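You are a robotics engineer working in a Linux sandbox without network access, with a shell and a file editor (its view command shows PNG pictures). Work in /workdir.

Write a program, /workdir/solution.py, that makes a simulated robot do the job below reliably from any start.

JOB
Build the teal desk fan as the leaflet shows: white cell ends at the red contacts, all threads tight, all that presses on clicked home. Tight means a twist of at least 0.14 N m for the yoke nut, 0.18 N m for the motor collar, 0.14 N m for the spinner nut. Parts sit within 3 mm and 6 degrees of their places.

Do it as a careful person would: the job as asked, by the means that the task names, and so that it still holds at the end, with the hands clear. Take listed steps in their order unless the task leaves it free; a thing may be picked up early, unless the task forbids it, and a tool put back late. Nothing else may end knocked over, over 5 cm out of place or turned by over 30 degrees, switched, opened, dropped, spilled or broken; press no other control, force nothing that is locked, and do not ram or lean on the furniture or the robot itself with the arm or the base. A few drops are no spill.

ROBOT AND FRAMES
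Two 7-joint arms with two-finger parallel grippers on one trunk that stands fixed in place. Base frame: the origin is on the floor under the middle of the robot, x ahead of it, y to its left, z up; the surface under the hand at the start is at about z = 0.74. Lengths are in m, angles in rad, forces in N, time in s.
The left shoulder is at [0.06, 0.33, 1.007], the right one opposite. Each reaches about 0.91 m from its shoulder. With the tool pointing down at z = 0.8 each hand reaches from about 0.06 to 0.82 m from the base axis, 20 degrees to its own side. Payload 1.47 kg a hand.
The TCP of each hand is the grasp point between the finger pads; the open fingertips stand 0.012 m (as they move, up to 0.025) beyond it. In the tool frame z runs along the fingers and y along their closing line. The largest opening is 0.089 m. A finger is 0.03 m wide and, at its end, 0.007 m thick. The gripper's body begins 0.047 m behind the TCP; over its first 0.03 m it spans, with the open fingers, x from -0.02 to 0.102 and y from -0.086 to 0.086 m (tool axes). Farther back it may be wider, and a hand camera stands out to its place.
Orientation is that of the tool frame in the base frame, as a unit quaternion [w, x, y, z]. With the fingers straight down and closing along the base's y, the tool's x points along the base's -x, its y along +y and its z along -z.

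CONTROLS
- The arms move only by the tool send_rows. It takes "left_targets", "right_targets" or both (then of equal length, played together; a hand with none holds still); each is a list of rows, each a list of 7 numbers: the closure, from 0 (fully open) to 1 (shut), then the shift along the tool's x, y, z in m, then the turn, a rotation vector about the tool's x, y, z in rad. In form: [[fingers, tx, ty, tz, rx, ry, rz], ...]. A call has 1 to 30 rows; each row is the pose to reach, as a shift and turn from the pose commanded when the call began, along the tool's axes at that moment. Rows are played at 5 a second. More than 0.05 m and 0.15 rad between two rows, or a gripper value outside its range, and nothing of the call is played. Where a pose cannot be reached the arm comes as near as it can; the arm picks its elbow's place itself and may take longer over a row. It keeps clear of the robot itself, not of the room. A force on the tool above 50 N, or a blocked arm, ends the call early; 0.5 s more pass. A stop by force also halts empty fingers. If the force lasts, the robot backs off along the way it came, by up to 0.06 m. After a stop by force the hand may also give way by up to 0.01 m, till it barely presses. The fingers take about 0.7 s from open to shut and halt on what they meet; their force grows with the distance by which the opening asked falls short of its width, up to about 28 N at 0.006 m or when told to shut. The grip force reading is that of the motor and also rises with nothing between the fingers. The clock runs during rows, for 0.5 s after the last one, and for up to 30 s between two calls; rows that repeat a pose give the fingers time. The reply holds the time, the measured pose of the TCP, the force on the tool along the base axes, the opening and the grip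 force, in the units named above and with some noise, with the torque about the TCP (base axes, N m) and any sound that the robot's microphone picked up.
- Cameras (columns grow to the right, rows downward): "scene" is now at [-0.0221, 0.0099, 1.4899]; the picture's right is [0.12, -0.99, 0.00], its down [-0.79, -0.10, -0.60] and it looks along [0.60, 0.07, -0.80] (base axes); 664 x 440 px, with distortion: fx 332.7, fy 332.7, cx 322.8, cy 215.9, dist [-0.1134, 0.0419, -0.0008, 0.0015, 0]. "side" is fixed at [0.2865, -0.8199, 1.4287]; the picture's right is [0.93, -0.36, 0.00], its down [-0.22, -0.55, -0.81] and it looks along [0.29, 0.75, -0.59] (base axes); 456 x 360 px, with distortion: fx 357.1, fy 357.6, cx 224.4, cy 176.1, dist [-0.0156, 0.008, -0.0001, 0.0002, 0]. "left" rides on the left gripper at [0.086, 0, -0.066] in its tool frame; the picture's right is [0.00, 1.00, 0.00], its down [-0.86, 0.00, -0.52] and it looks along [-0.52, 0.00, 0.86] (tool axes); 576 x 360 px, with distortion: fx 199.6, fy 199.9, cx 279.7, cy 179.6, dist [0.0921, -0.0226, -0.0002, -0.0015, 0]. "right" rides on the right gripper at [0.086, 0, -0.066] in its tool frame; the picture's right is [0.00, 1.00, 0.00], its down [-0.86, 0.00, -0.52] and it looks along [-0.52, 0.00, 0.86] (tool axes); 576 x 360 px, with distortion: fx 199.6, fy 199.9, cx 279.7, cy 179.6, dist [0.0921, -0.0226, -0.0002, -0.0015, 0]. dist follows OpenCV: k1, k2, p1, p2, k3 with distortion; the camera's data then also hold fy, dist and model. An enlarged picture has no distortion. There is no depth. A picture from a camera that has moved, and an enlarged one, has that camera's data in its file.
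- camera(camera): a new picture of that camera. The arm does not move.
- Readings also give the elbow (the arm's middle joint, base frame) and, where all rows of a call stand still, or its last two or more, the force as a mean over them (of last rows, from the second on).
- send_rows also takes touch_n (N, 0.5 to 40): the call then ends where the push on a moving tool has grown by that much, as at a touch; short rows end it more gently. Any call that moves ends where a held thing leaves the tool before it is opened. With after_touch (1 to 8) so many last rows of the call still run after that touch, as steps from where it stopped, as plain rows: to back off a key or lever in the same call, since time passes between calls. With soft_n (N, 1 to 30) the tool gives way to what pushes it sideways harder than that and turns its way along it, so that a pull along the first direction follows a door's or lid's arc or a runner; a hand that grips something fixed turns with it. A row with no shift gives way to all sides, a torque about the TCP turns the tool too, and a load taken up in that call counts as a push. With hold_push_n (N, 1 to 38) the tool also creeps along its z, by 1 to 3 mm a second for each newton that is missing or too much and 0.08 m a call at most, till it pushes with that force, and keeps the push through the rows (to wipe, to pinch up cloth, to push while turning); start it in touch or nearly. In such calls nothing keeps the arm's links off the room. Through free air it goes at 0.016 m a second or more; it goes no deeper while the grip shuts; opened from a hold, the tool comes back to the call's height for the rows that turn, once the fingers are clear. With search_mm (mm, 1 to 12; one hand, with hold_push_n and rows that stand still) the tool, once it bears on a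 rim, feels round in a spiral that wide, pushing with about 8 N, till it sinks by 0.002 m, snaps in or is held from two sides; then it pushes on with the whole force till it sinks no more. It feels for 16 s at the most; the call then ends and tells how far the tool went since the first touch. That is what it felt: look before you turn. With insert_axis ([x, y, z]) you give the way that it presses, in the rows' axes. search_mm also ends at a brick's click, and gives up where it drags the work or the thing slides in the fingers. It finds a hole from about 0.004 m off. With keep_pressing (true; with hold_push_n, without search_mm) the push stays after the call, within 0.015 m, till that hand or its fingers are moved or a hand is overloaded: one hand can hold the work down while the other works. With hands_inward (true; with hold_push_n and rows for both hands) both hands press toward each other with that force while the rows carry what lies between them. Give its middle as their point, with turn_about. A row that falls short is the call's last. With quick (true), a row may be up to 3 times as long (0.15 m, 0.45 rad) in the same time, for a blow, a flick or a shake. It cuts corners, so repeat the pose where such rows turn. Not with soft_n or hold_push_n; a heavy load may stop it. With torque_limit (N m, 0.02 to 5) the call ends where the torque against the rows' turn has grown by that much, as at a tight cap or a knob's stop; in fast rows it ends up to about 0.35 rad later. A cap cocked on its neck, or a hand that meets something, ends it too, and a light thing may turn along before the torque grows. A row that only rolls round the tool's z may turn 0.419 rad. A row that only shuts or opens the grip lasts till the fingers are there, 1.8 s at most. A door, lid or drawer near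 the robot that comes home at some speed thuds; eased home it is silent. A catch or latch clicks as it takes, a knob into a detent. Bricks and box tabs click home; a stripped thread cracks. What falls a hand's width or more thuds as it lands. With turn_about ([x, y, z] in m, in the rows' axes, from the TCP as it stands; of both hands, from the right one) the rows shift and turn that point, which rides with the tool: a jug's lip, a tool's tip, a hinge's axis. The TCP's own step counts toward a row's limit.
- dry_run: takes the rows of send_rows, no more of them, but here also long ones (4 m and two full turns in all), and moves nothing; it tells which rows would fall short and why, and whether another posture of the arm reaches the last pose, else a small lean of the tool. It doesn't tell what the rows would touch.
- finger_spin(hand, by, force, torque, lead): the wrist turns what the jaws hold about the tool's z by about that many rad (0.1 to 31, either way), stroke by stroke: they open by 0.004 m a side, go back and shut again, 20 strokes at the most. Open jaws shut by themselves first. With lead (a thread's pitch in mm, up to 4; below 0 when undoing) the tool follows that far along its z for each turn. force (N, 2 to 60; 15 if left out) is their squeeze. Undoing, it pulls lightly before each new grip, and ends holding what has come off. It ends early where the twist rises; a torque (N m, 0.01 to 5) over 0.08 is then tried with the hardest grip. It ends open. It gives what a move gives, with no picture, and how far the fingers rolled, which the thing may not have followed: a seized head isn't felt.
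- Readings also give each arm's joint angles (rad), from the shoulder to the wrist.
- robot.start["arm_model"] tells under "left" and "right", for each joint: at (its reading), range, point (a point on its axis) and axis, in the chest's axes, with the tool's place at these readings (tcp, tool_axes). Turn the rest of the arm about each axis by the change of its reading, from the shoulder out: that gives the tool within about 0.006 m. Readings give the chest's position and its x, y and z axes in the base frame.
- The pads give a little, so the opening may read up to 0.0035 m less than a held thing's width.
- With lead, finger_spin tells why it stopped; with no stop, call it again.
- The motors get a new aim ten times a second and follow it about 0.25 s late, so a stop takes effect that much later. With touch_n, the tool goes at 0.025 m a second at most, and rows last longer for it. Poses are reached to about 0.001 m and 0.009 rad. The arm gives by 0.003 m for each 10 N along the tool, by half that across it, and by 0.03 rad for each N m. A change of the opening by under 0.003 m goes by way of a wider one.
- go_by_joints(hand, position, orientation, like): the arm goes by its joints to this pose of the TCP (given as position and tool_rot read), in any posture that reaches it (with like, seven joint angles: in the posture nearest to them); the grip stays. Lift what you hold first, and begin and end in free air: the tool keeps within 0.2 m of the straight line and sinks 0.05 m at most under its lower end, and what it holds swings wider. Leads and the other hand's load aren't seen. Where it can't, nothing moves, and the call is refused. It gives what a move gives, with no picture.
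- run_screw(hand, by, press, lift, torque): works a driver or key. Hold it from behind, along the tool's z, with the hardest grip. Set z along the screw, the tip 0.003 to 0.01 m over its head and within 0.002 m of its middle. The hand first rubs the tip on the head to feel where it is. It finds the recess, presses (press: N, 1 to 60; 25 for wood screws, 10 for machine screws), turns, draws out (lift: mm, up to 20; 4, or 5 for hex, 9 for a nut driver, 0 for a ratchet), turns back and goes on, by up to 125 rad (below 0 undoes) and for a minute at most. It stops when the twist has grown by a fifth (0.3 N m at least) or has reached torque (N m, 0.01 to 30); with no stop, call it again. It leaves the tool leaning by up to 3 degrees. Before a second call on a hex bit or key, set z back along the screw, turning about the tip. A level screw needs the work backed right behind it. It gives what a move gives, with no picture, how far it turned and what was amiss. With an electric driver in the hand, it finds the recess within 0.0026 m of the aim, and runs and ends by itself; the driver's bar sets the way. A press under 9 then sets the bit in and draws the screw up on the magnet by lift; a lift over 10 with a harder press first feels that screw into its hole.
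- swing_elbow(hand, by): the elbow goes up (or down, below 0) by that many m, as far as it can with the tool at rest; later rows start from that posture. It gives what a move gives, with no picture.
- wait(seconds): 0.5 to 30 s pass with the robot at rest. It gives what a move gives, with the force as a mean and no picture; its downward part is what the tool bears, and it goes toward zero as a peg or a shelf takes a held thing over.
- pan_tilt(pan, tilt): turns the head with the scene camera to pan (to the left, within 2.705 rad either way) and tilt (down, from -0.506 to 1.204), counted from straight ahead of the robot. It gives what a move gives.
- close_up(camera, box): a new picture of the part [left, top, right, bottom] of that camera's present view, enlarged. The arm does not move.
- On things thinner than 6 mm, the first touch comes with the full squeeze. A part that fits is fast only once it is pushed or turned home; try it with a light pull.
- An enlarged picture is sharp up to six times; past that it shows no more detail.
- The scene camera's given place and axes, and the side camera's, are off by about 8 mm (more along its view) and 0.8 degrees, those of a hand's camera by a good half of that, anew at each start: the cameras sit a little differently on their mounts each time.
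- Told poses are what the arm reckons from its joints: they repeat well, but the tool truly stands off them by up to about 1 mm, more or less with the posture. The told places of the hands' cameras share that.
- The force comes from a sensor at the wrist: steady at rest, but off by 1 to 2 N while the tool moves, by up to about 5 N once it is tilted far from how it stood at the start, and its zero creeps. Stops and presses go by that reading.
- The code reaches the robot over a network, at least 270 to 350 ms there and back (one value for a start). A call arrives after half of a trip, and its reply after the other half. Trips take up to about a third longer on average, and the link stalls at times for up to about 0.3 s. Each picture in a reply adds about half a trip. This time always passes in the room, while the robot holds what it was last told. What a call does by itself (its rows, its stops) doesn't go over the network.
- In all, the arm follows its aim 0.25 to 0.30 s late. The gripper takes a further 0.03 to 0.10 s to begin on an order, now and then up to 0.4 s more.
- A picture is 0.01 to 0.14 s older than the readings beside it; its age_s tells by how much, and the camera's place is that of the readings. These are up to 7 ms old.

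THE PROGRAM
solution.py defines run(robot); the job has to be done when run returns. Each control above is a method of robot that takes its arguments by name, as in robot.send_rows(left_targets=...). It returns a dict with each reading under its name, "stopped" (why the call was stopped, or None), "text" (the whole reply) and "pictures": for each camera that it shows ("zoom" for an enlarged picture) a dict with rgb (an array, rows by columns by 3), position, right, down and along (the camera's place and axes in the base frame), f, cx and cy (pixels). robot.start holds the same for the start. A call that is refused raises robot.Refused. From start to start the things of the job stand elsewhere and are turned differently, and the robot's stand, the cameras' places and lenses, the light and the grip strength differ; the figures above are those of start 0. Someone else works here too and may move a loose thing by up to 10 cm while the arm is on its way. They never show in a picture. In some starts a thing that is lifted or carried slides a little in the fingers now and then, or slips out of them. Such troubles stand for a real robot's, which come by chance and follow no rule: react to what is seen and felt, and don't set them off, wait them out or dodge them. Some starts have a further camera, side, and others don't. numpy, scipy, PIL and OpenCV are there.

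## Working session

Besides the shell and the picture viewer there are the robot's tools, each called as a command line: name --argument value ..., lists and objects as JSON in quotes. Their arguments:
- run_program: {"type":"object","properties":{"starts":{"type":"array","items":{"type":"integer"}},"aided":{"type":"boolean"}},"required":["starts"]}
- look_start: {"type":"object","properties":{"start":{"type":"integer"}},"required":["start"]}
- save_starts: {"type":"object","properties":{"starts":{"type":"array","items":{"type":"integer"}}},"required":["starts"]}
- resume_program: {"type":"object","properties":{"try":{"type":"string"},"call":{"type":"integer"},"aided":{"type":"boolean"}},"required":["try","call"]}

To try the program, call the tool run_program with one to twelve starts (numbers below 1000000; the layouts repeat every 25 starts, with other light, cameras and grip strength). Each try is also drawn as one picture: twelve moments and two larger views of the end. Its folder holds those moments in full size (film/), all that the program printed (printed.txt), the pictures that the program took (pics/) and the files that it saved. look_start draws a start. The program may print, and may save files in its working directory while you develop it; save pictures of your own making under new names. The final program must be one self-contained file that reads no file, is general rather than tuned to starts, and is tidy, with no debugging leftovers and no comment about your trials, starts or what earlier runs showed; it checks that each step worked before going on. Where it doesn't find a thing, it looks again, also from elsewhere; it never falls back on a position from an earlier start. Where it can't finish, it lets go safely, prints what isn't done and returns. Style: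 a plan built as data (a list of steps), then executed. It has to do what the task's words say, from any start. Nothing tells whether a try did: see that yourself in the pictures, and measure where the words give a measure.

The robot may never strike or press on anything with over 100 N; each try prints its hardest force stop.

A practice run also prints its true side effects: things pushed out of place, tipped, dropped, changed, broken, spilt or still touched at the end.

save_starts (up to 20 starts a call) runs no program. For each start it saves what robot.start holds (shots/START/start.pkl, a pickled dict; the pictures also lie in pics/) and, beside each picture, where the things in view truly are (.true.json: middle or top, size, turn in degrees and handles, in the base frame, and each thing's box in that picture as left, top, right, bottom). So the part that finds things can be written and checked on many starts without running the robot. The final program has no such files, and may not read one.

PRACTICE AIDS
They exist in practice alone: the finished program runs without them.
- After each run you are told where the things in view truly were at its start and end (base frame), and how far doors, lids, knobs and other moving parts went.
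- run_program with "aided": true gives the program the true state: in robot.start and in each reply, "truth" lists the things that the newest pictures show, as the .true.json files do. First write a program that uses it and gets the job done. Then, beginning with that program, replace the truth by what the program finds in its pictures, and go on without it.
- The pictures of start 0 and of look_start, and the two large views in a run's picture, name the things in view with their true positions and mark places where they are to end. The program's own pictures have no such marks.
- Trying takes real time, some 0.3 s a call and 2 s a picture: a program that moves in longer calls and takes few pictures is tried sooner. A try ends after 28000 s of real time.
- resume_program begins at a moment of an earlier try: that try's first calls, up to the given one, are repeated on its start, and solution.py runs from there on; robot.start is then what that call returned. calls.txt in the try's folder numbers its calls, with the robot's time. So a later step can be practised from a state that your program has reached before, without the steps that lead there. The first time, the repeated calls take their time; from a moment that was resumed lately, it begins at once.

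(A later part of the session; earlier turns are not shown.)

```bash
cd /workdir/src; cat picture.py detect.py
```

```text
# --------------------------------------------------------------------------
# Pictures, and fitting shapes to their edges
# --------------------------------------------------------------------------

class Picture:
    """An enlarged picture (which has no distortion) with its camera."""

    def __init__(self, data, correction=np.eye(4), cast=0.0):
        self.rgb = np.asarray(data["rgb"], np.float32)
        self.smooth = cv2.GaussianBlur(self.rgb, (0, 0), 1.0)
        axes = np.array([data["right"], data["down"], data["along"]], float).T
        self.told = pose(data["position"], Rotation.from_matrix(axes).as_rotvec())
        self.camera = self.told @ correction
        self.cast = cast
        self.f, self.centre = float(data["f"]), np.array([data["cx"], data["cy"]], float)
        self.size = np.array(self.rgb.shape[1::-1])
        self.screens = []
        self.taken = np.zeros(self.rgb.shape[:2], np.uint8)
        self.clues = {}

    def pixels(self, points):
        """Pixels of points given in the camera's frame."""
        return self.f * points[..., :2] / np.maximum(points[..., 2:], 1e-3) + self.centre

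    def project(self, points):
        return self.pixels(apply(inv(self.camera), points))

    def shows(self, pixels, margin=0.0):
        return np.all((pixels >= margin) & (pixels <= self.size - 1 - margin), -1)

    def grain(self, point):
        """The size of a pixel at that point."""
        return float(apply(inv(self.camera), point)[2]) / self.f

    def screen(self, shape, T):
        """Notes a known thing, which hides what lies behind it and is nothing else."""
        self.screens.append((shape.solids, inv(T)))
        for solid in shape.solids:
            corners = apply(inv(self.camera) @ T, solid.corners)
            if corners[:, 2].min() > 5 * MM:
                cv2.fillConvexPoly(self.taken, cv2.convexHull(np.rint(self.pixels(corners)).astype(np.int32)), 1)

    def screened(self, points):
        hidden = np.zeros(len(points), bool)
        for solids, back in self.screens:
            doubt = ~hidden & (sample(self.taken, self.project(points)[None])[0] > 0 if len(points) else False)
            hidden[doubt] = hidden_by(solids, apply(back, points[doubt]), apply(back, self.camera[:3, 3]))
        return hidden


def sample(image, pixels):
    places = pixels.astype(np.float32)
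    return cv2.remap(image, places[..., 0], places[..., 1], cv2.INTER_LINEAR, borderMode=cv2.BORDER_REPLICATE)


def mosaic(tiles):
    """Joins enlarged pictures of one camera into one."""
    f = min(tile["f"] for tile in tiles)
    boxes = [(np.array([[0, 0], tile["rgb"].shape[1::-1]]) - [tile["cx"], tile["cy"]]) * f / tile["f"] for tile in tiles]
    low = np.min([box[0] for box in boxes], 0)
    size = tuple(int(x) for x in np.max([box[1] for box in boxes], 0) - low)
    total = np.zeros((size[1], size[0], 4), np.float32)
    for tile, box in zip(tiles, boxes):
        rows, columns = (np.minimum(np.arange(n), np.arange(n)[::-1]) for n in tile["rgb"].shape[:2])
        share = np.outer(np.minimum(rows, 20) + 0.01, np.minimum(columns, 20) + 0.01)[..., None]
        layer = np.concatenate([tile["rgb"] * share, share], 2).astype(np.float32)
        total += cv2.warpAffine(layer, np.c_[np.eye(2) * f / tile["f"], box[0] - low], size)
    return dict(tiles[0], rgb=total[..., :3] / np.maximum(total[..., 3:], 1e-9), f=f, cx=-low[0], cy=-low[1])


class EdgeView:
    """The edges of a shape that one picture should show, and where it does show them."""

    STEP = 0.5
    NOISE = 2.0

    def __init__(self, shape, picture, to_camera):
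        self.picture = picture
        self.grain = max(float(apply(to_camera, shape.middle)[2]), 0.03) / picture.f
        points, ways, out, trust = seen_edges(shape.solids, inv(to_camera)[:3, 3], max(4 * self.grain, 0.5 * MM))
        seen = picture.shows(picture.pixels(apply(to_camera, points)), 4)
        seen[seen] = ~picture.screened(apply(picture.camera @ to_camera, points[seen] + 0.3 * MM * out[seen]))
        self.points, self.ways, self.trust = points[seen], ways[seen], trust[seen]
        self.share = float(self.trust.sum() / max(trust.sum(), 1e-6))

    def match(self, to_camera, reach):
        """Looks across each edge, up to reach pixels, for the step in colour that belongs to it."""
        at = self.picture.pixels(apply(to_camera, self.points))
        way = self.picture.pixels(apply(to_camera, self.points + 1e-4 * self.ways)) - at
        way /= np.linalg.norm(way, axis=1, keepdims=True) + 1e-12
        self.normals = way[:, ::-1] * [1, -1]
        if not len(at):
            self.found, self.weight = at, self.trust
            return
        count = int(reach / self.STEP) + 3
        offsets = np.arange(-count, count + 1) * self.STEP
        across = at[:, None] + offsets[:, None] * self.normals[:, None]
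        profile = sum(sample(self.picture.smooth, across + k * way[:, None]) for k in (-3, -1.5, 0, 1.5, 3)) / 5
        slope = np.linalg.norm(profile[:, 2:] - profile[:, :-2], axis=2) / (2 * self.STEP)
        left, middle, right = slope[:, :-2], slope[:, 1:-1], slope[:, 2:]
        offsets = offsets[2:-2]
        worth = np.where((middle >= left) & (middle > right) & (middle > self.NOISE), np.sqrt(middle), 0)
        best = np.argmax(worth * np.exp(-1.5 * (offsets / reach) ** 2), 1)
        a, b, c, worth = (x[np.arange(len(at)), best] for x in (left, middle, right, worth))
        offset = offsets[best] + self.STEP * np.clip(0.5 * (a - c) / np.minimum(a - 2 * b + c, -1e-6), -1, 1)
        self.found = at + offset[:, None] * self.normals
        self.weight = self.trust * ramp(worth ** 2, self.NOISE, 4 * self.NOISE)

    def misses(self, to_camera):
        return np.sum((self.picture.pixels(apply(to_camera, self.points)) - self.found) * self.normals, 1)

    def support(self, to_camera):
        """How much of the edges the picture shows where they should be."""
        near = np.exp(-0.5 * (self.misses(to_camera) / max(1.0, 0.25 * MM / self.grain)) ** 2)
        return float(np.sum(np.minimum(2 * self.weight, self.trust) * near))


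@dataclass
class Fit:
    values: np.ndarray
    doubt: np.ndarray
    agreement: float
    share: float
    views: list
    pose: np.ndarray = None
    score: float = 0.0


def adjust(shape, pictures, placing, spread, reach):
    """Finds the values for which placing(values), the shape's pose in each camera, fits the pictures."""
    free = np.flatnonzero(spread)
    values, stiffness = np.zeros(len(spread)), 1 / np.array(spread, float)[free] ** 2
    for k, fraction in enumerate((1, 0.8, 0.6, 0.45, 0.3, 0.2, 0, 0)):
        places = placing(values)
        if k in (0, 4):
            views = [EdgeView(shape, picture, place) for picture, place in zip(pictures, places)]
        moved = [placing(values + 1e-6 * np.eye(len(spread))[j]) for j in free]
        normal, pull = np.diag(stiffness), values[free] * stiffness
        for i, view in enumerate(views):
            span = max(2.0, max(fraction * reach, 0.35 * MM) / view.grain)
            view.match(places[i], span)
            miss = view.misses(places[i])
            slopes = np.array([view.misses(other[i]) - miss for other in moved]).T / 1e-6
            weight = 0.3 * view.weight / (miss ** 2 + (span / 3) ** 2)
            normal, pull = normal + slopes.T @ (slopes * weight[:, None]), pull + slopes.T @ (weight * miss)
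        values[free] -= np.linalg.solve(normal, pull)
    doubt = np.zeros(len(spread))
    doubt[free] = np.sqrt(np.diag(np.linalg.inv(normal)))
    support = sum(view.support(place) for view, place in zip(views, placing(values)))
    agreement = support / max(sum(view.trust.sum() for view in views), 1e-6)
    return Fit(values, doubt, float(agreement), max(view.share for view in views), views)


def fit(shape, pictures, T, spread, reach, frame=None):
    """Fits a pose, which may shift and turn by about spread along the axes of frame."""
    frame = pose(apply(T, shape.middle)) if frame is None else frame
    rest, cameras = inv(frame) @ T, [inv(picture.camera) @ frame for picture in pictures]
    result = adjust(shape, pictures, lambda x: [camera @ nudge(x) @ rest for camera in cameras], spread, reach)
    result.pose = frame @ nudge(result.values) @ rest
    return result


def on_level(shape, shift=20 * MM, turn=0.3, T=np.eye(4)):
    """The spread of a thing that rests on a level surface."""
    return (shift, shift, 0, 0, 0, turn if shape.period or abs(T[2, 2]) < 0.9 else 0)


# --------------------------------------------------------------------------
# Searching pictures for shapes by their colours and edges
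# --------------------------------------------------------------------------

COLOURS = ("mat", "teal", "lime", "light", "grey", "dark", "purple", "orange", "red")
SLANTS = 8
UNKNOWN = 0.3


def chroma(rgb):
    logs = np.log(rgb + 8.0)
    return logs[..., 1] - logs[..., 0], logs[..., 2] - logs[..., 1]


def colour_cast(rgb):
    """How much too blue a camera shows the green mat."""
    green, blue = chroma(cv2.GaussianBlur(np.asarray(rgb, np.float32), (0, 0), 1.5))
    mat = (green > 0.4) & (blue < 0.05)
    return float(np.median((blue + 0.1 * green)[mat])) + 0.085 if mat.sum() > 500 else 0.0


def colour_maps(rgb, cast):
    green, blue = chroma(rgb)
    blue = blue - cast
    value = rgb[..., 1]
    usual = float(np.median(value[green > 0.2])) if np.mean(green > 0.2) > 0.02 else 90.0
    nearby = cv2.resize(cv2.medianBlur(value[::6, ::6].astype(np.uint8), 11), value.shape[::-1])
    neutral = ramp(np.abs(green), 0.3, 0.14) * ramp(np.abs(blue), 0.35, 0.2)
    bluish = blue + 0.1 * green
    maps = dict(
        mat=np.maximum(ramp(green, 0.0, 0.15) * ramp(bluish, 0.04, -0.02), UNKNOWN),
        teal=ramp(green, 0.08, 0.25) * ramp(bluish, -0.06, -0.01),
        lime=ramp(green, 0.0, 0.1) * ramp(blue + 0.25 * green, 0.03, -0.06),
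        light=neutral * ramp(value / usual, 0.7, 1.25),
        grey=neutral,
        dark=neutral * ramp(value / np.maximum(usual, nearby), 2.0, 1.1),
        purple=ramp(blue - green, 0.15, 0.45) * ramp(blue, 0.05, 0.2),
        orange=ramp(blue, -0.2, -0.4) * ramp(green, 0.15, 0.0),
        red=ramp(green, -0.05, -0.3) * ramp(np.abs(blue), 0.35, 0.2))
    return [maps[name] for name in COLOURS]


def edge_maps(rgb):
    root = cv2.GaussianBlur(np.sqrt(np.maximum(rgb, 0)), (0, 0), 0.7)
    across, down = (cv2.Sobel(root, cv2.CV_32F, *axis, scale=1 / 8) for axis in ((1, 0), (0, 1)))
    xx, xy, yy = (np.sum(a * b, 2) for a, b in ((across, across), (across, down), (down, down)))
    angles = np.arange(SLANTS) * math.pi / SLANTS
    slopes = [np.sqrt(np.maximum(s * s * xx - 2 * s * c * xy + c * c * yy, 0))
              for s, c in zip(np.sin(angles).tolist(), np.cos(angles).tolist())]
    maps = []
    for k in range(SLANTS):
        strength = np.maximum(slopes[k] - slopes[k - SLANTS // 2], 0) ** 2
        maps.append(cv2.blur(cv2.dilate(strength / (strength + 0.04), np.ones((2, 2))), (2, 2), anchor=(0, 0)))
    return maps


def shrinkage(tolerance, grain):
    return 2 ** (max(0, round(2 * math.log2(tolerance / grain))) / 2)


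def clues(picture, shrink):
    """Maps of how much each pixel looks like each colour and each slant of edge, at a coarser size."""
    if shrink not in picture.clues:
        small = cv2.resize(picture.rgb, None, fx=1 / shrink, fy=1 / shrink, interpolation=cv2.INTER_AREA)
        maps = colour_maps(cv2.GaussianBlur(small, (0, 0), 0.6), picture.cast) + edge_maps(small)
        picture.clues[shrink] = np.pad(np.array(maps, np.float32), ((0, 0), (1, 1), (1, 1)), constant_values=UNKNOWN), 0
    maps, known = picture.clues[shrink]
    if known != len(picture.screens):
        taken = np.pad(cv2.resize(picture.taken, (maps.shape[2] - 2, maps.shape[1] - 2), interpolation=cv2.INTER_AREA), 1)
        maps[:, taken > 0] = UNKNOWN
        picture.clues[shrink] = maps, len(picture.screens)
    return maps


@functools.lru_cache(maxsize=4000)
def probes(shape, eye, tolerance):
    """Points on and round a shape as seen from an eye, what each should look like, and its weight."""
    eye, rng = shape.middle + np.array(eye), np.random.default_rng(0)
    spacing = max(1.5 * tolerance, shape.radius / 14)
    points, ways, out, trust = seen_edges(shape.solids, eye, spacing)
    rows = [np.c_[points, ways, np.full(len(trust), -1), np.outer(trust / trust.sum(), [1, 0, 0])]]
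    patches = {}
    for solid in (solid for solid in shape.solids if solid.colour):
        skin, normals, flank = solid.skin(spacing)
        area = np.sum(normals * (eye - skin), 1) * ~(flank & solid.mirror) * np.where(flank, 0.6, 1.0)
        patches.setdefault(solid.colour, []).append(np.c_[skin + 0.1 * MM * normals, area][area > 0])
    sight = (points - eye) / np.linalg.norm(points - eye, axis=1, keepdims=True)
    aside = np.cross(ways, sight)
    aside *= (np.sign(np.sum(aside * out, 1)) / (np.linalg.norm(aside, axis=1) + 1e-9))[:, None]
    patches["mat"] = [np.c_[points + (2 * tolerance + MM) * aside + 2 * shape.radius * sight, trust]]
    for colour, patch in patches.items():
        patch = np.vstack(patch)
        patch = patch[rng.permutation(len(patch))[:160]]
        patch = patch[~hidden_by(shape.solids, patch[:, :3], eye)][:60]
        if colour == "mat":
            patch[:, :3] += 2 * shape.radius * (eye - patch[:, :3]) / np.linalg.norm(eye - patch[:, :3], axis=1, keepdims=True)
        weight = patch[:, 3] / max(patch[:, 3].sum(), 1e-9) * len(patch) ** 0.5
        rows.append(np.c_[patch[:, :3], np.tile([0, 0, 0, COLOURS.index(colour)], (len(patch), 1)),
                          np.outer(weight, [0, 0, 1] if colour == "mat" else [0, 1, 0])])
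    rows = np.vstack(rows)
    return rows[:, :3], rows[:, 3:6], rows[:, 6].astype(int), rows[:, 7:] / np.maximum(rows[:, 7:].sum(0), 1e-9)


def likeness(shape, picture, T, shifts, tolerance):
    """For the shape at T and each shift: how well its edges, its colours and the mat round it show."""
    middle, back = apply(T, shape.middle), inv(picture.camera)
    eye = apply(inv(T), picture.camera[:3, 3]) - shape.middle
    distance = 1.3 ** round(math.log(norm(eye), 1.3))
    eye = np.round(eye / norm(eye) * 8) / 8 * distance
    points, ways, layers, weights = probes(shape, tuple(eye), tolerance)
    shrink = shrinkage(tolerance, picture.grain(middle))
    maps = clues(picture, shrink)
    points = apply(back @ T, points)
    way = picture.pixels(points + 1e-4 * ways @ (back @ T)[:3, :3].T) - picture.pixels(points)
    slant = np.rint(np.arctan2(way[:, 1], way[:, 0]) / math.pi * SLANTS).astype(int) % SLANTS
    layers = np.where(layers < 0, len(COLOURS) + slant, layers)
    shifts = (shifts @ back[:3, :3].T).astype(np.float32)
    x, y, z = (points[:, k].astype(np.float32) + shifts[:, k, None] for k in range(3))
    scale = np.float32(picture.f / shrink) / z
    centre = ((picture.centre + 0.5) / shrink + 1).tolist()
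    columns = np.clip(x * scale + centre[0], 0, maps.shape[2] - 1).astype(np.int32)
    rows = np.clip(y * scale + centre[1], 0, maps.shape[1] - 1).astype(np.int32)
    return maps.ravel()[(layers * maps.shape[1] + rows) * maps.shape[2] + columns] @ weights


def merit(marks):
    edges, colours, mat = np.moveaxis(marks, -1, 0)
    return (edges + 0.02) ** 0.5 * (colours + 0.02) ** 0.5 * (0.5 + 0.5 * mat)


def coarseness(shape):
    return float(np.clip(shape.radius / 20, 1.25 * MM, 8 * MM))


def search(shape, picture, places, rest=np.eye(4), yaws=None, keep=3, tolerance=None):
    """The likeliest poses of a shape at the given places, best first. rest is how it lies at yaw 0."""
    tolerance = tolerance or coarseness(shape)
    if yaws is None:
        period = shape.period if abs(rest[2, 2]) > 0.99 else 2 * math.pi
        yaws = np.linspace(0, period, max(1, round(period * shape.radius / tolerance / 2.5)), endpoint=False)
    found = []
    tiles = np.round((places[:, :2] - places[:, :2].mean(0)) / 0.16)
    for tile in np.unique(tiles, axis=0):
        batch = places[np.all(tiles == tile, 1)]
        centre = batch.mean(0)
        for yaw in yaws:
            T = flat(*centre, yaw) @ rest
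            merits = merit(likeness(shape, picture, T, batch - centre, tolerance))
            for _ in range(keep):
                k = np.argmax(merits)
                found.append((merits[k], shifted(T, batch[k] - centre)))
                merits[np.linalg.norm(batch - batch[k], axis=1) < 4 * tolerance] = 0
    best = []
    for _, T in sorted(found, key=lambda item: -item[0]):
        near = [other for other in best if norm(apply(T, shape.middle) - apply(other, shape.middle)) < 6 * tolerance]
        apart = [abs(wrap(norm(rotvec(inv(other) @ T)), shape.period or 1e-6)) * shape.radius for other in near]
        if min(apart, default=1.0) > 6 * tolerance and (len(near) < 2 or len(places) == 1):
            best.append(T)
        if len(best) == keep:
            break
    return best


def polish(shape, picture, T):
    """Fits a pose that a search has given, and scores it."""
    tolerance, spread = coarseness(shape), on_level(shape, T=T)
    if picture.grain(T[:3, 3]) < tolerance / 2:
        tolerance = max(tolerance / 2.5, 0.7 * MM)
        turns = np.linspace(-3, 3, 7) * 1.5 * tolerance / shape.radius if spread[5] else [0.0]
        middle = apply(T, shape.middle)
        T = search(shape, picture, grid(middle, 4 * tolerance, tolerance), shifted(T, -middle), turns, 1, tolerance)[0]
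    result = fit(shape, [picture], T, spread, 2.5 * tolerance)
    if shape is DRUM and tilt_of(T) < 0.1:
        poses = search(shape.key, picture, result.pose[None, :3, 3], keep=5, tolerance=tolerance)
        turned = [fit(shape.key, [picture], T, on_level(shape, 0.5 * MM), 2 * tolerance) for T in poses]
        T = max(turned, key=lambda other: other.agreement).pose
        result = fit(shape, [picture], T, spread, tolerance)
    result.score = score(shape, picture, result)
    return result


def score(shape, picture, result):
    tolerance = max(coarseness(shape) / 2.5, 0.7 * MM, picture.grain(result.pose[:3, 3]))
    marks = likeness(shape, picture, result.pose, np.zeros((1, 3)), tolerance)[0]
    return float(merit(np.r_[(marks[0] + result.agreement * result.share ** 0.5) / 2, marks[1:]]))


def promising(shape, picture, places, rest=np.eye(4)):
    """Those places at which the picture shows some edges and enough of the shape's main colour."""
    grain = picture.grain(places.mean(0))
    shrink = shrinkage(coarseness(shape), grain)
    maps = clues(picture, shrink)
    width = 1 + 2 * int(0.8 * shape.radius / grain / shrink)
    pixels = picture.project(places + apply(rest, shape.middle))
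    worth = picture.shows(pixels)
    colour = maps[COLOURS.index(max(shape.solids[:2], key=lambda solid: solid.colour == "dark").colour)]
    for layer, least in ((colour, 0.04), (maps[len(COLOURS):].max(0) ** 3, 0.04)):
        amount = cv2.blur(np.where(layer > UNKNOWN + 0.01, layer, 0), (width, width))
        columns, rows = np.clip((pixels + 0.5) / shrink + 1, 0, np.array(amount.shape[::-1]) - 1).astype(int).T
        worth &= amount[rows, columns] > least
    return places[worth]


def sightings(shape, picture, places, rest=np.eye(4), keep=4):
    """Scored fits of a shape at the most likely of the given places, best first."""
    places = promising(shape, picture, places, rest)
    poses = search(shape, picture, places, rest, keep=keep) if len(places) else []
    return sorted((polish(shape, picture, T) for T in poses), key=lambda result: -result.score)
```

```bash
cd /workdir/src; cat arm.py world.py eyes.py
```

```text
# --------------------------------------------------------------------------
# The arms: kinematics, the hand's bulk, moves and cameras
# --------------------------------------------------------------------------

OPEN = 0.0889
DOWN = np.diag([1.0, -1.0, -1.0, 1.0])
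UPPER_ARM, FOREARM, WRIST = (0.0525, 0.293), (-0.0775, 0.3425), (-0.076, 0.2469)
STRETCH = 0.638
ROLL_LIMIT = 2.9


class Trouble(Exception):
    """Something did not go as planned; the step is looked at afresh."""


def fingertip(gap):
    """How far the fingertips stand beyond the TCP."""
    return math.sqrt(0.055 ** 2 - (0.035465 - (OPEN - gap) / 2) ** 2) - 0.030039


def tool_down(x, y, z, yaw=0.0, lean=0.0):
    """A tool pose with the camera on the side of yaw, and the fingers leaning that way."""
    return flat(x, y, z, yaw) @ pose(rotvec=(0, -lean, 0)) @ DOWN


def backed(T, distance):
    return T @ pose((0, 0, -distance))


@functools.lru_cache(maxsize=None)
def hand_boxes(gap):
    """Lowest and highest corners of boxes that hold the half of the hand on the tool's +y side."""
    pad, tip = gap / 2 / MM, fingertip(gap) / MM
    fingers = [(-15.5, pad, tip - deep, 15.5, pad + thick, tip - shallow)
               for shallow, deep, thick in ((0, 6, 8), (6, 14, 11), (14, 26, 16), (26, 40, 23), (40, 75, 36))]
    body = [(-20, 0, -80, 20, pad + 41, -47), (-40, 0, -160, 40, 60, -77),
            (60, 0, -95, 106, 26, -47), (0, 0, -160, 112, 28, -80), (-48, 0, -260, 48, 48, -150)]
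    return np.array(fingers + body).reshape(-1, 2, 3) * MM


def box_distance(boxes, points):
    """For each point its distance from the nearest box; below 0 inside."""
    beyond = np.maximum(boxes[:, 0] - points[:, None], points[:, None] - boxes[:, 1])
    return (np.linalg.norm(np.maximum(beyond, 0), axis=2) + np.minimum(beyond.max(2), 0)).min(1)


@functools.lru_cache(maxsize=None)
def fingers_shape(gap):
    """The fingers as the hand's camera sees them."""
    return Shape(360, *(Solid(oblong(32, (high[1] - low[1]) / MM, 0, k * (high[1] + low[1]) / 2 / MM),
                              low[2] / MM, high[2] / MM) for low, high in hand_boxes(gap)[:5] for k in BOTH))


class Camera:
    """One of the robot's cameras, with what has been learnt about how it sits."""

    def __init__(self, robot, name):
        self.robot, self.name = robot, name
        self.lens = robot.start["pictures"][name]
        self.cast = colour_cast(self.lens["rgb"])
        self.place = Picture(self.lens).told
        self.correction = np.eye(4)
        self.size = np.array(self.lens["rgb"].shape[1::-1])

    def box(self, points):
        """The part of the present view that holds the points."""
        local = apply(inv(self.place @ self.correction), points)
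        xy = np.clip(local[:, :2] / np.maximum(local[:, 2:], 0.01), -1.5, 1.5)
        square = np.sum(xy ** 2, 1, keepdims=True)
        k1, k2 = self.lens.get("dist", (0, 0))[:2]
        pixels = self.lens["f"] * xy * (1 + k1 * square + k2 * square ** 2) + [self.lens["cx"], self.lens["cy"]]
        half = np.clip(np.ptp(np.clip(pixels, 0, self.size), axis=0) / 2, self.size / 12, self.size / 2)
        middle = np.clip((np.clip(pixels, 0, self.size).min(0) + np.clip(pixels, 0, self.size).max(0)) / 2,
                         half, self.size - half)
        return [int(x) for x in (*(middle - half), *(middle + half))]

    def enlarge(self, points=None):
        box = [0, 0, *map(int, self.size)] if points is None else self.box(points)
        return self.robot.close_up(camera=self.name, box=box)["pictures"]["zoom"]

    def photo(self, points=None):
        picture = Picture(self.enlarge(points), self.correction, self.cast)
        self.place = picture.told
        return picture


class Arm:
    """An arm that is kept with its elbow up, and what its hand holds."""

    def __init__(self, robot, side):
        self.robot, self.side = robot, side
        self.sign = 1 if side == "left" else -1
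        self.shoulder = np.array([0.06, 0.33 * self.sign, 1.007])
        self.rest = tool_down(0.27, 0.33 * self.sign, 1.22)
        self.camera = Camera(robot, side)
        self.mount = np.eye(4)
        place = self.camera.place
        self.note(robot.start)
        self.mount = inv(self.pose) @ place
        self.aim, self.closure = self.pose, 0.0
        self.calibrated = False
        self.held, self.hold = None, None

    def solve(self, T):
        """The joint angles for a tool pose, or None if it is out of comfortable reach."""
        upper, fore = math.hypot(*UPPER_ARM), math.hypot(*FOREARM)
        z, tcp = T[:3, 2], T[:3, 3] - self.shoulder
        front = np.cross(z, np.cross(UP, tcp))
        forward = front = front / norm(front)
        for _ in range(12):
            wrist = tcp - WRIST[1] * z + WRIST[0] * forward
            span = norm(wrist)
            if not 0.16 < span < STRETCH or norm(wrist[:2]) < 0.07:
                return None
            azimuth, lean = math.atan2(wrist[1], wrist[0]), math.atan2(norm(wrist[:2]), wrist[2])
            q2 = lean - math.acos((upper ** 2 + span ** 2 - fore ** 2) / (2 * upper * span)) - math.atan2(*UPPER_ARM)
            q24 = lean + math.acos((fore ** 2 + span ** 2 - upper ** 2) / (2 * fore * span)) - math.atan2(*FOREARM)
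            along = np.array([math.cos(azimuth) * math.sin(q24), math.sin(azimuth) * math.sin(q24), math.cos(q24)])
            before, forward = forward, along - (along @ z) * z + 1e-3 * math.copysign(1, along @ front) * front
            forward = forward / math.copysign(norm(forward), forward @ front)
            if norm(forward - before) < 2e-3:
                break
        else:
            return None
        hinge, across = np.cross(forward, z), np.array([-math.sin(azimuth), math.cos(azimuth), 0])
        q5 = math.atan2(np.cross(across, hinge) @ along, across @ hinge)
        q6 = math.atan2(along @ forward, along @ z)
        q7 = math.atan2(-T[:3, 1] @ forward, T[:3, 0] @ forward)
        if abs(q7) > ROLL_LIMIT or not 0 < q24 - q2 < 3.1 or q6 < -1.5 or abs(q2) > 1.9:
            return None
        return np.array([azimuth, q2, 0, q24 - q2, q5, q6, q7]) * [-self.sign, 1, 1, 1, -self.sign, 1, -self.sign]

    def links(self, joints):
        """The tool pose for joint angles, and the places of the elbow and the wrist."""
        rolls = [flat(yaw=-self.sign * angle) for angle in joints[::2]]
        bends = [pose(rotvec=(0, angle, 0)) for angle in joints[1::2]]
        upper, fore, hand = (pose((ahead, 0, up)) for ahead, up in (UPPER_ARM, FOREARM, WRIST))
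        elbow = pose(self.shoulder) @ rolls[0] @ bends[0] @ rolls[1] @ upper
        wrist = elbow @ bends[1] @ fore
        return wrist @ rolls[2] @ bends[2] @ hand @ rolls[3] @ flat(yaw=math.pi), elbow[:3, 3], wrist[:3, 3]

    def note(self, reply):
        w, *xyz = reply[self.side + "_tool_rot"]
        self.pose = pose(reply[self.side + "_position"], Rotation.from_quat([*xyz, w]).as_rotvec())
        self.camera.place = self.pose @ self.mount
        self.gap = reply[self.side + "_finger_gap"]
        self.force = np.array(reply[self.side + "_wrist_force"])
        self.torque = np.array(reply[self.side + "_wrist_torque"])
        self.joints = np.array(reply[self.side + "_joint angles"])
        return reply

    def follow(self, *legs, step=0.045, roll=0.4, **options):
        """Moves in straight lines. A leg is a tool pose, or an opening of the fingers."""
        rows, last = [], np.zeros(6)
        for leg in legs:
            if np.isscalar(leg):
                self.closure = float(np.clip(1 - leg / OPEN, 0, 1))
                rows.append([self.closure, *last])
                continue
            goal = twist(inv(self.aim) @ leg)
            turn = roll if norm((goal - last)[:5]) < 1e-6 else min(roll, 0.14)
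            count = math.ceil(max(norm((goal - last)[:3]) / step, norm((goal - last)[3:]) / turn, 1) - 1e-6)
            rows += [[self.closure, *(last + (goal - last) * (k + 1) / count)] for k in range(count)]
            last = goal
        rows = np.array(rows, float)
        reply = self.note(self.robot.send_rows(**{self.side + "_targets": rows.tolist()}, **options))
        reached = twist(inv(self.aim) @ self.pose)
        if reply["stopped"]:
            way = np.linspace(np.vstack([np.zeros(6), rows[:-1, 1:]]), rows[:, 1:], 50).reshape(-1, 6)
            last = way[np.argmin(np.linalg.norm((way - reached) * (1, 1, 1, 0.05, 0.05, 0.05), axis=1))]
        if "search_mm" in options:
            last[:2] = reached[:2]
        if "hold_push_n" in options:
            last[2] = reached[2]
        self.aim = self.aim @ nudge(last)
        return reply

    def swing(self, T):
        """Goes to a tool pose by the joints."""
        x, y, z, w = Rotation.from_matrix(T[:3, :3]).as_quat()
        reply = self.note(self.robot.go_by_joints(
            hand=self.side, position=T[:3, 3].tolist(), orientation=[float(v) for v in (w, x, y, z)],
            like=self.solve(T).tolist()))
        self.aim = self.pose if reply["stopped"] else T
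        return reply

    def photo(self, points=None):
        picture = self.camera.photo(points)
        self.pose = picture.told @ inv(self.mount)
        picture.screen(fingers_shape(round(self.gap, 3)), self.pose)
        return picture


# --------------------------------------------------------------------------
# What is where, and how much room the hands have
# --------------------------------------------------------------------------

STOCK = dict(base=BASE, shell=SHELL, drum=DRUM, grille=GRILLE, yoke=YOKE, impeller=IMPELLER,
             cell1=CELL, cell2=CELL, rack=RACK, board=BOARD, collar=COLLAR, motor=MOTOR, spinner=SPINNER,
             nut=NUT, knob1=KNOB, knob2=KNOB, cap=CAP, weight1=WEIGHT, weight2=WEIGHT, clip1=CLIP, clip2=CLIP)
FAR = 0.04


@dataclass(eq=False)
class Part:
    name: str
    shape: Shape
    pose: np.ndarray = None
    doubt: float = 0.0
    fitted: bool = False
    pixel: np.ndarray = None
    last_seen: np.ndarray = None
    aslant: bool = False

    def lose(self, near=None):
        self.last_seen = self.middle if near is None else near
        self.pose, self.pixel, self.aslant = None, None, False

    @property
    def middle(self):
        return apply(self.pose, self.shape.middle)


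def bounds(shape, T, margin=0.0):
    """The corners of a box round a shape."""
    low, high = shape.corners.min(0) - margin, shape.corners.max(0) + margin
    return apply(T, list(itertools.product(*zip(low, high))))


class World:
    def __init__(self):
        self.parts = {name: Part(name, shape) for name, shape in STOCK.items()}
        self.leaflet = Part("leaflet", LEAFLET, doubt=0.015)
        self.bench = None

    def standing(self, but=()):
        """Everything whose place is known."""
        return [part for part in (self.leaflet, *self.parts.values()) if part.pose is not None and part not in but]

    def loose(self):
        return [part for part in self.standing() if not part.fitted and part.shape not in (LEAFLET, RACK)]

    def fan(self):
        return [part for part in self.standing() if part.fitted]

    def on_rack(self, T):
        """Whether a cell at T overlaps the rack."""
        rack = self.parts["rack"].pose
        axis = apply(T, [(x * MM, 0, 0) for x in (-22, 0, 22)])
        return rack is not None and np.all(np.abs(apply(inv(rack), axis)[:, :2]) < RACK.corners.max(0)[:2], 1).any()

    def places(self, step):
        """A grid over the part of the bench on which things may lie."""
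        xy = np.mgrid[-0.39:0.37:step, -0.58:0.58:step].reshape(2, -1).T
        return apply(self.bench, np.c_[xy, np.zeros(len(xy))])

    def gaps(self, T, boxes, but=(), mirrored=False):
        """How far boxes (in the frame T) are from each thing that is near."""
        back, near = inv(T), {}
        parts = self.standing(but)
        fold = (lambda points: np.c_[points[:, 0], np.abs(points[:, 1]), points[:, 2]]) if mirrored else np.asarray
        rough = box_distance(boxes, fold(apply(back, [part.middle for part in parts])))
        for part, distance in zip(parts, rough):
            if distance < part.shape.radius + FAR:
                near[part] = box_distance(boxes, fold(apply(back @ part.pose, part.shape.cloud))).min() - part.doubt
        return near

    def room(self, arm, T, gap, but=(), load=None, joints=None):
        """The room round a hand at T, with its arm and what it carries, by thing; None stands for the furniture."""
        boxes = hand_boxes(round(gap, 3))
        near = self.gaps(T, boxes, but, mirrored=True)
        joints = arm.solve(T) if joints is None else joints
        if joints is None:
            return {None: -1.0}
        _, elbow, wrist = arm.links(joints)
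        limb = np.linspace(elbow, wrist, 6)
        outline = np.array([box[pick, [0, 1, 2]] for box in boxes for pick in itertools.product((0, 1), repeat=3)])
        outline = apply(T, np.vstack([outline, outline * [1, -1, 1]]))
        walls = [(BENCH.corners.max(0)[:2] - apply(inv(self.bench), points)[:, :2]).min() - thick
                 for points, thick in ((outline, 0.0), (limb, 0.065))]
        near[None] = min(*walls, limb[:, 2].min() - TABLE_Z - 0.07, outline[:, 2].min() - TABLE_Z + 2 * MM)
        for part in self.standing(but):
            if np.linalg.norm(limb - part.middle, axis=1).min() < part.shape.radius + 0.1:
                cloud = apply(part.pose, part.shape.cloud[::3])
                near[part] = min(near.get(part, FAR), np.linalg.norm(cloud - limb[:, None], axis=2).min() - 0.065)
        if load is not None:
            shape, hold = load
            box = np.array([[shape.corners.min(0), shape.corners.max(0)]])
            for part, distance in self.gaps(T @ hold, box, but).items():
                near[part] = min(near.get(part, FAR), distance)
            near[None] = min(near[None], bounds(shape, T @ hold)[:, 2].min() - TABLE_Z)
        return near

    def least_room(self, *arguments, **options):
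        return min(FAR, *self.room(*arguments, **options).values())

    def free_floor(self, places, but=()):
        """For each place on the bench, how far the nearest thing or edge is."""
        free = (BENCH.corners.max(0)[:2] - np.abs(apply(inv(self.bench), places)[:, :2])).min(1)
        for part in self.standing(but):
            tree = cKDTree(apply(part.pose, part.shape.cloud)[:, :2])
            free = np.minimum(free, tree.query(places[:, :2])[0] - part.doubt)
        return free


# --------------------------------------------------------------------------
# Looking: the survey of the bench, close looks, and the hand cameras' mounts
# --------------------------------------------------------------------------

LIKELY = 0.55
MOUNT_SPREAD = (5 * MM, 5 * MM, 8 * MM, 0.012, 0.012, 0.012)


class Eyes:
    def __init__(self, robot, world):
        self.robot, self.world = robot, world
        self.scene = Camera(robot, "scene")
        self.survey_view, self.landmarks = None, []

    def find_bench(self):
        """Finds the leaflet and, by it, the bench."""
        self.robot.pan_tilt(pan=0.0, tilt=0.9)
        picture = self.scene.photo()
        start = search(LEAFLET, picture, grid((0.85, 0, TABLE_Z), 0.25, 0.01), yaws=(-0.05, 0, 0.05), keep=1)[0]
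        self.world.leaflet.pose = fit(LEAFLET, [picture], start, on_level(LEAFLET), 0.02).pose
        picture.screen(LEAFLET, self.world.leaflet.pose)
        places = grid(apply(self.world.leaflet.pose, (-0.22, 0, 0)), 0.1, 0.01)
        start = search(BENCH, picture, places, yaws=(-0.02, 0, 0.02), keep=1)[0]
        self.world.bench = fit(BENCH, [picture], start, on_level(BENCH), 0.02).pose

    def overview(self):
        """The whole bench as the scene camera shows it."""
        corners = [[(x + i, y + k, z) for i in (0, 0.42) for k in (0, 0.42) for z in (0, 0.03)]
                   for x in (-0.42, -0.02) for y in (-0.6, -0.21, 0.18)]
        tiles = [self.scene.enlarge(apply(self.world.bench, tile)) for tile in corners]
        return Picture(mosaic(tiles), self.scene.correction, self.scene.cast)

    def survey(self):
        """Looks over the whole bench for all parts."""
        picture = self.survey_view = self.overview()
        self.sort_out(picture, list(self.world.parts.values()), self.world.places, 0.012)
        for part in self.world.standing([self.world.leaflet]):
            part.pixel = picture.project(part.middle)

    def candidates(self, part, picture, places):
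        """What could be a lost part in a picture, in any way that it may lie, best first."""
        for other in self.world.standing():
            picture.screen(other.shape, other.pose)
        sights = [sight for rest in rests(part.shape) for sight in sightings(part.shape, picture, places, rest, 3)]
        return sorted(sights, key=lambda sight: -sight.score)

    def sort_out(self, picture, wanted, places, doubt):
        """Gives the wanted parts the likeliest of what the picture shows, the large ones first."""
        picture.screen(LEAFLET, self.world.leaflet.pose)
        large = [part for part in wanted if part.shape.radius > 0.05 or part.shape in (CELL, RACK)]
        for group in [[part] for part in large] + [[part for part in wanted if part not in large]]:
            seen = {shape: sightings(shape, picture, places(1.5 * coarseness(shape)), keep=2 + 4 * (len(group) > 1))
                    for shape in {part.shape for part in group}}
            while group:
                rated = [(score(part.shape, picture, sight), part, sight) for part in group for sight in seen[part.shape]]
                value, part, sight = max(rated, key=lambda item: item[0], default=(0, None, None))
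                if value < (0.4 if part and part.shape is CELL else LIKELY):
                    break
                part.pose, part.doubt = sight.pose, doubt
                picture.screen(part.shape, part.pose)
                group = [other for other in group if other is not part]
                trace("seen", part.name, value, sight, picture, part.shape)
        for part in wanted:
            if part.shape is CELL and part.pose is not None and self.world.on_rack(part.pose):
                ray = picture.camera[:3, 3] - part.middle
                part.pose, part.aslant = shifted(part.pose, ray * RACK_FLOOR / ray[2]), True

    def settle(self, part, T, doubt=0.0):
        """Notes a well measured pose, and corrects by it what only the scene camera has seen."""
        moved = part.pose is None or norm(T[:2, 3] - part.pose[:2, 3]) > 2 * part.doubt + 5 * MM
        part.pose, part.doubt = T, doubt
        pixel, part.pixel = part.pixel, None
        if pixel is None or moved:
            return
        self.landmarks.append((pixel, part.middle))
        pixels, points = (np.array(x) for x in zip(*self.landmarks))
        view = self.survey_view

        def misses(x):
            seen = view.pixels(apply(inv(view.told @ nudge(x)), points))
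            return np.r_[(seen - pixels).ravel() / 1.5, x / (0.008, 0.008, 0.012, 0.014, 0.014, 0.014)]

        self.scene.correction = nudge(least_squares(misses, np.zeros(6), loss="soft_l1", x_scale=0.01).x)
        view.camera = view.told @ self.scene.correction
        for other in self.world.standing():
            if other.pixel is not None:
                ray = view.camera[:3, :3] @ np.r_[(other.pixel - view.centre) / view.f, 1]
                middle = view.camera[:3, 3] + ray * (other.middle[2] - view.camera[2, 3]) / ray[2]
                other.pose = shifted(other.pose, middle - other.middle)
                other.doubt = min(other.doubt, 2 * MM + 0.02 * np.linalg.norm(points - middle, axis=1).min())

    def among_others(self, part, picture):
        """The picture, with the well known things near a part noted in it."""
        view = copy.copy(picture)
        view.screens, view.taken, view.clues = list(picture.screens), picture.taken.copy(), {}
        for other in self.world.standing([part]):
            if other.doubt < 5 * MM and other.shape is not RACK and norm(other.middle - part.middle) < 0.25:
                view.screen(other.shape, other.pose)
        return view

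    def spot(self, part, picture, radius, any_way=False):
        """Finds a loose part within radius of where it is thought to lie."""
        view, shape = self.among_others(part, picture), part.shape
        centre = np.r_[part.middle[:2], TABLE_Z]
        places = grid(centre, radius, 1.5 * coarseness(shape))
        ways = rests(shape) if any_way else [shifted(part.pose, -centre)]
        poses = [T for rest in ways for T in search(shape, view, places, rest, keep=2 + 2 * (radius > 0.04))]
        sight = max((polish(shape, view, T) for T in poses), key=lambda result: result.score)
        trace("spot", part.name, sight.score, sight, view, shape)
        return sight

    def triangulate(self, part, pictures):
        """Fits the height and slant of a part, too, from pictures taken at different places."""
        views, shape = [self.among_others(part, picture) for picture in pictures], part.shape
        frame = part.pose @ pose(shape.middle)
        spread = (0.01, 0.01, 0.01, 0.0 if shape is CELL else 0.2, 0.2, 0.2 if shape.period else 0.0)
        ray = views[0].camera[:3, 3] - part.middle
        starts = [shifted(frame @ pose(rotvec=(0, pitch, 0)) @ pose(-shape.middle), ray / ray[2] * rise)
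                  for pitch in (-0.2, 0, 0.2) for rise in (-6 * MM, 0, 6 * MM)]
        sight = max((fit(shape, views, T, spread, 3 * MM, T @ pose(shape.middle)) for T in starts),
                    key=lambda result: result.agreement)
        trace("triangulate", part.name, sight.agreement, sight.pose[:3, 3] * 1000, tilt_of(sight.pose), sight, views[0], shape)
        return sight

    def glance(self, arm, picture, but=()):
        """Improves the places of the parts that only the scene camera has seen so far."""
        for part in self.world.standing(but):
            in_view = picture.shows(picture.project(bounds(part.shape, part.pose))).all()
            if part.pixel is not None and in_view and picture.grain(part.middle) < 1.3 * MM:
                sight = self.spot(part, picture, 1.5 * part.doubt + 4 * MM)
                if sight.score > 0.7 and sight.share > 0.8:
                    self.settle(part, sight.pose, 1.5 * MM)

    def calibrate(self, arm, part, pictures):
        """Works out how a hand's camera sits from pictures of one part taken from several sides."""
        sights = [self.spot(part, picture, 0.04) for picture in pictures]
        views = [(picture, sight) for picture, sight in zip(pictures, sights) if sight.score > 0.45]
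        if len(views) < 3:
            raise Trouble(f"the {arm.side} hand's camera does not show the {part.name}")
        start = views[0][1].pose
        marks = bounds(part.shape, np.eye(4))
        spread = np.array([*on_level(part.shape), *MOUNT_SPREAD])

        def placing(x):
            return [inv(picture.told @ nudge(x[6:])) @ start @ nudge(x[:6]) for picture, _ in views]

        def misses(x):
            return np.concatenate([x] + [(picture.pixels(apply(place, marks)) - picture.project(apply(sight.pose, marks))).ravel() / 8
                                         for (picture, sight), place in zip(views, placing(x * spread))])

        rough = least_squares(misses, np.zeros(12), loss="soft_l1").x * spread
        pictures = [picture for picture, _ in views]
        sight_line = np.mean([apply(place, part.shape.middle) for place in placing(rough)], 0)
        guesses = [rough + np.r_[np.zeros(6), sight_line / norm(sight_line) * depth * MM, 0, 0, 0] for depth in range(-12, 13, 3)]
        for _ in range(2):
            results = [(adjust(part.shape, pictures, lambda x: placing(guess + x), spread, 2.5 * MM), guess) for guess in guesses]
            result, guess = max(results, key=lambda item: item[0].agreement)
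            agreement, values = result.agreement, guess + result.values
            guesses = [values]
        trace("calibrate", arm.side, agreement, values[6:] * 1000)
        if agreement < 0.4:
            raise Trouble(f"the pictures of the {part.name} do not agree with each other")
        arm.camera.correction, arm.calibrated = nudge(values[6:]), True
        self.settle(part, start @ nudge(values[:6]))
```

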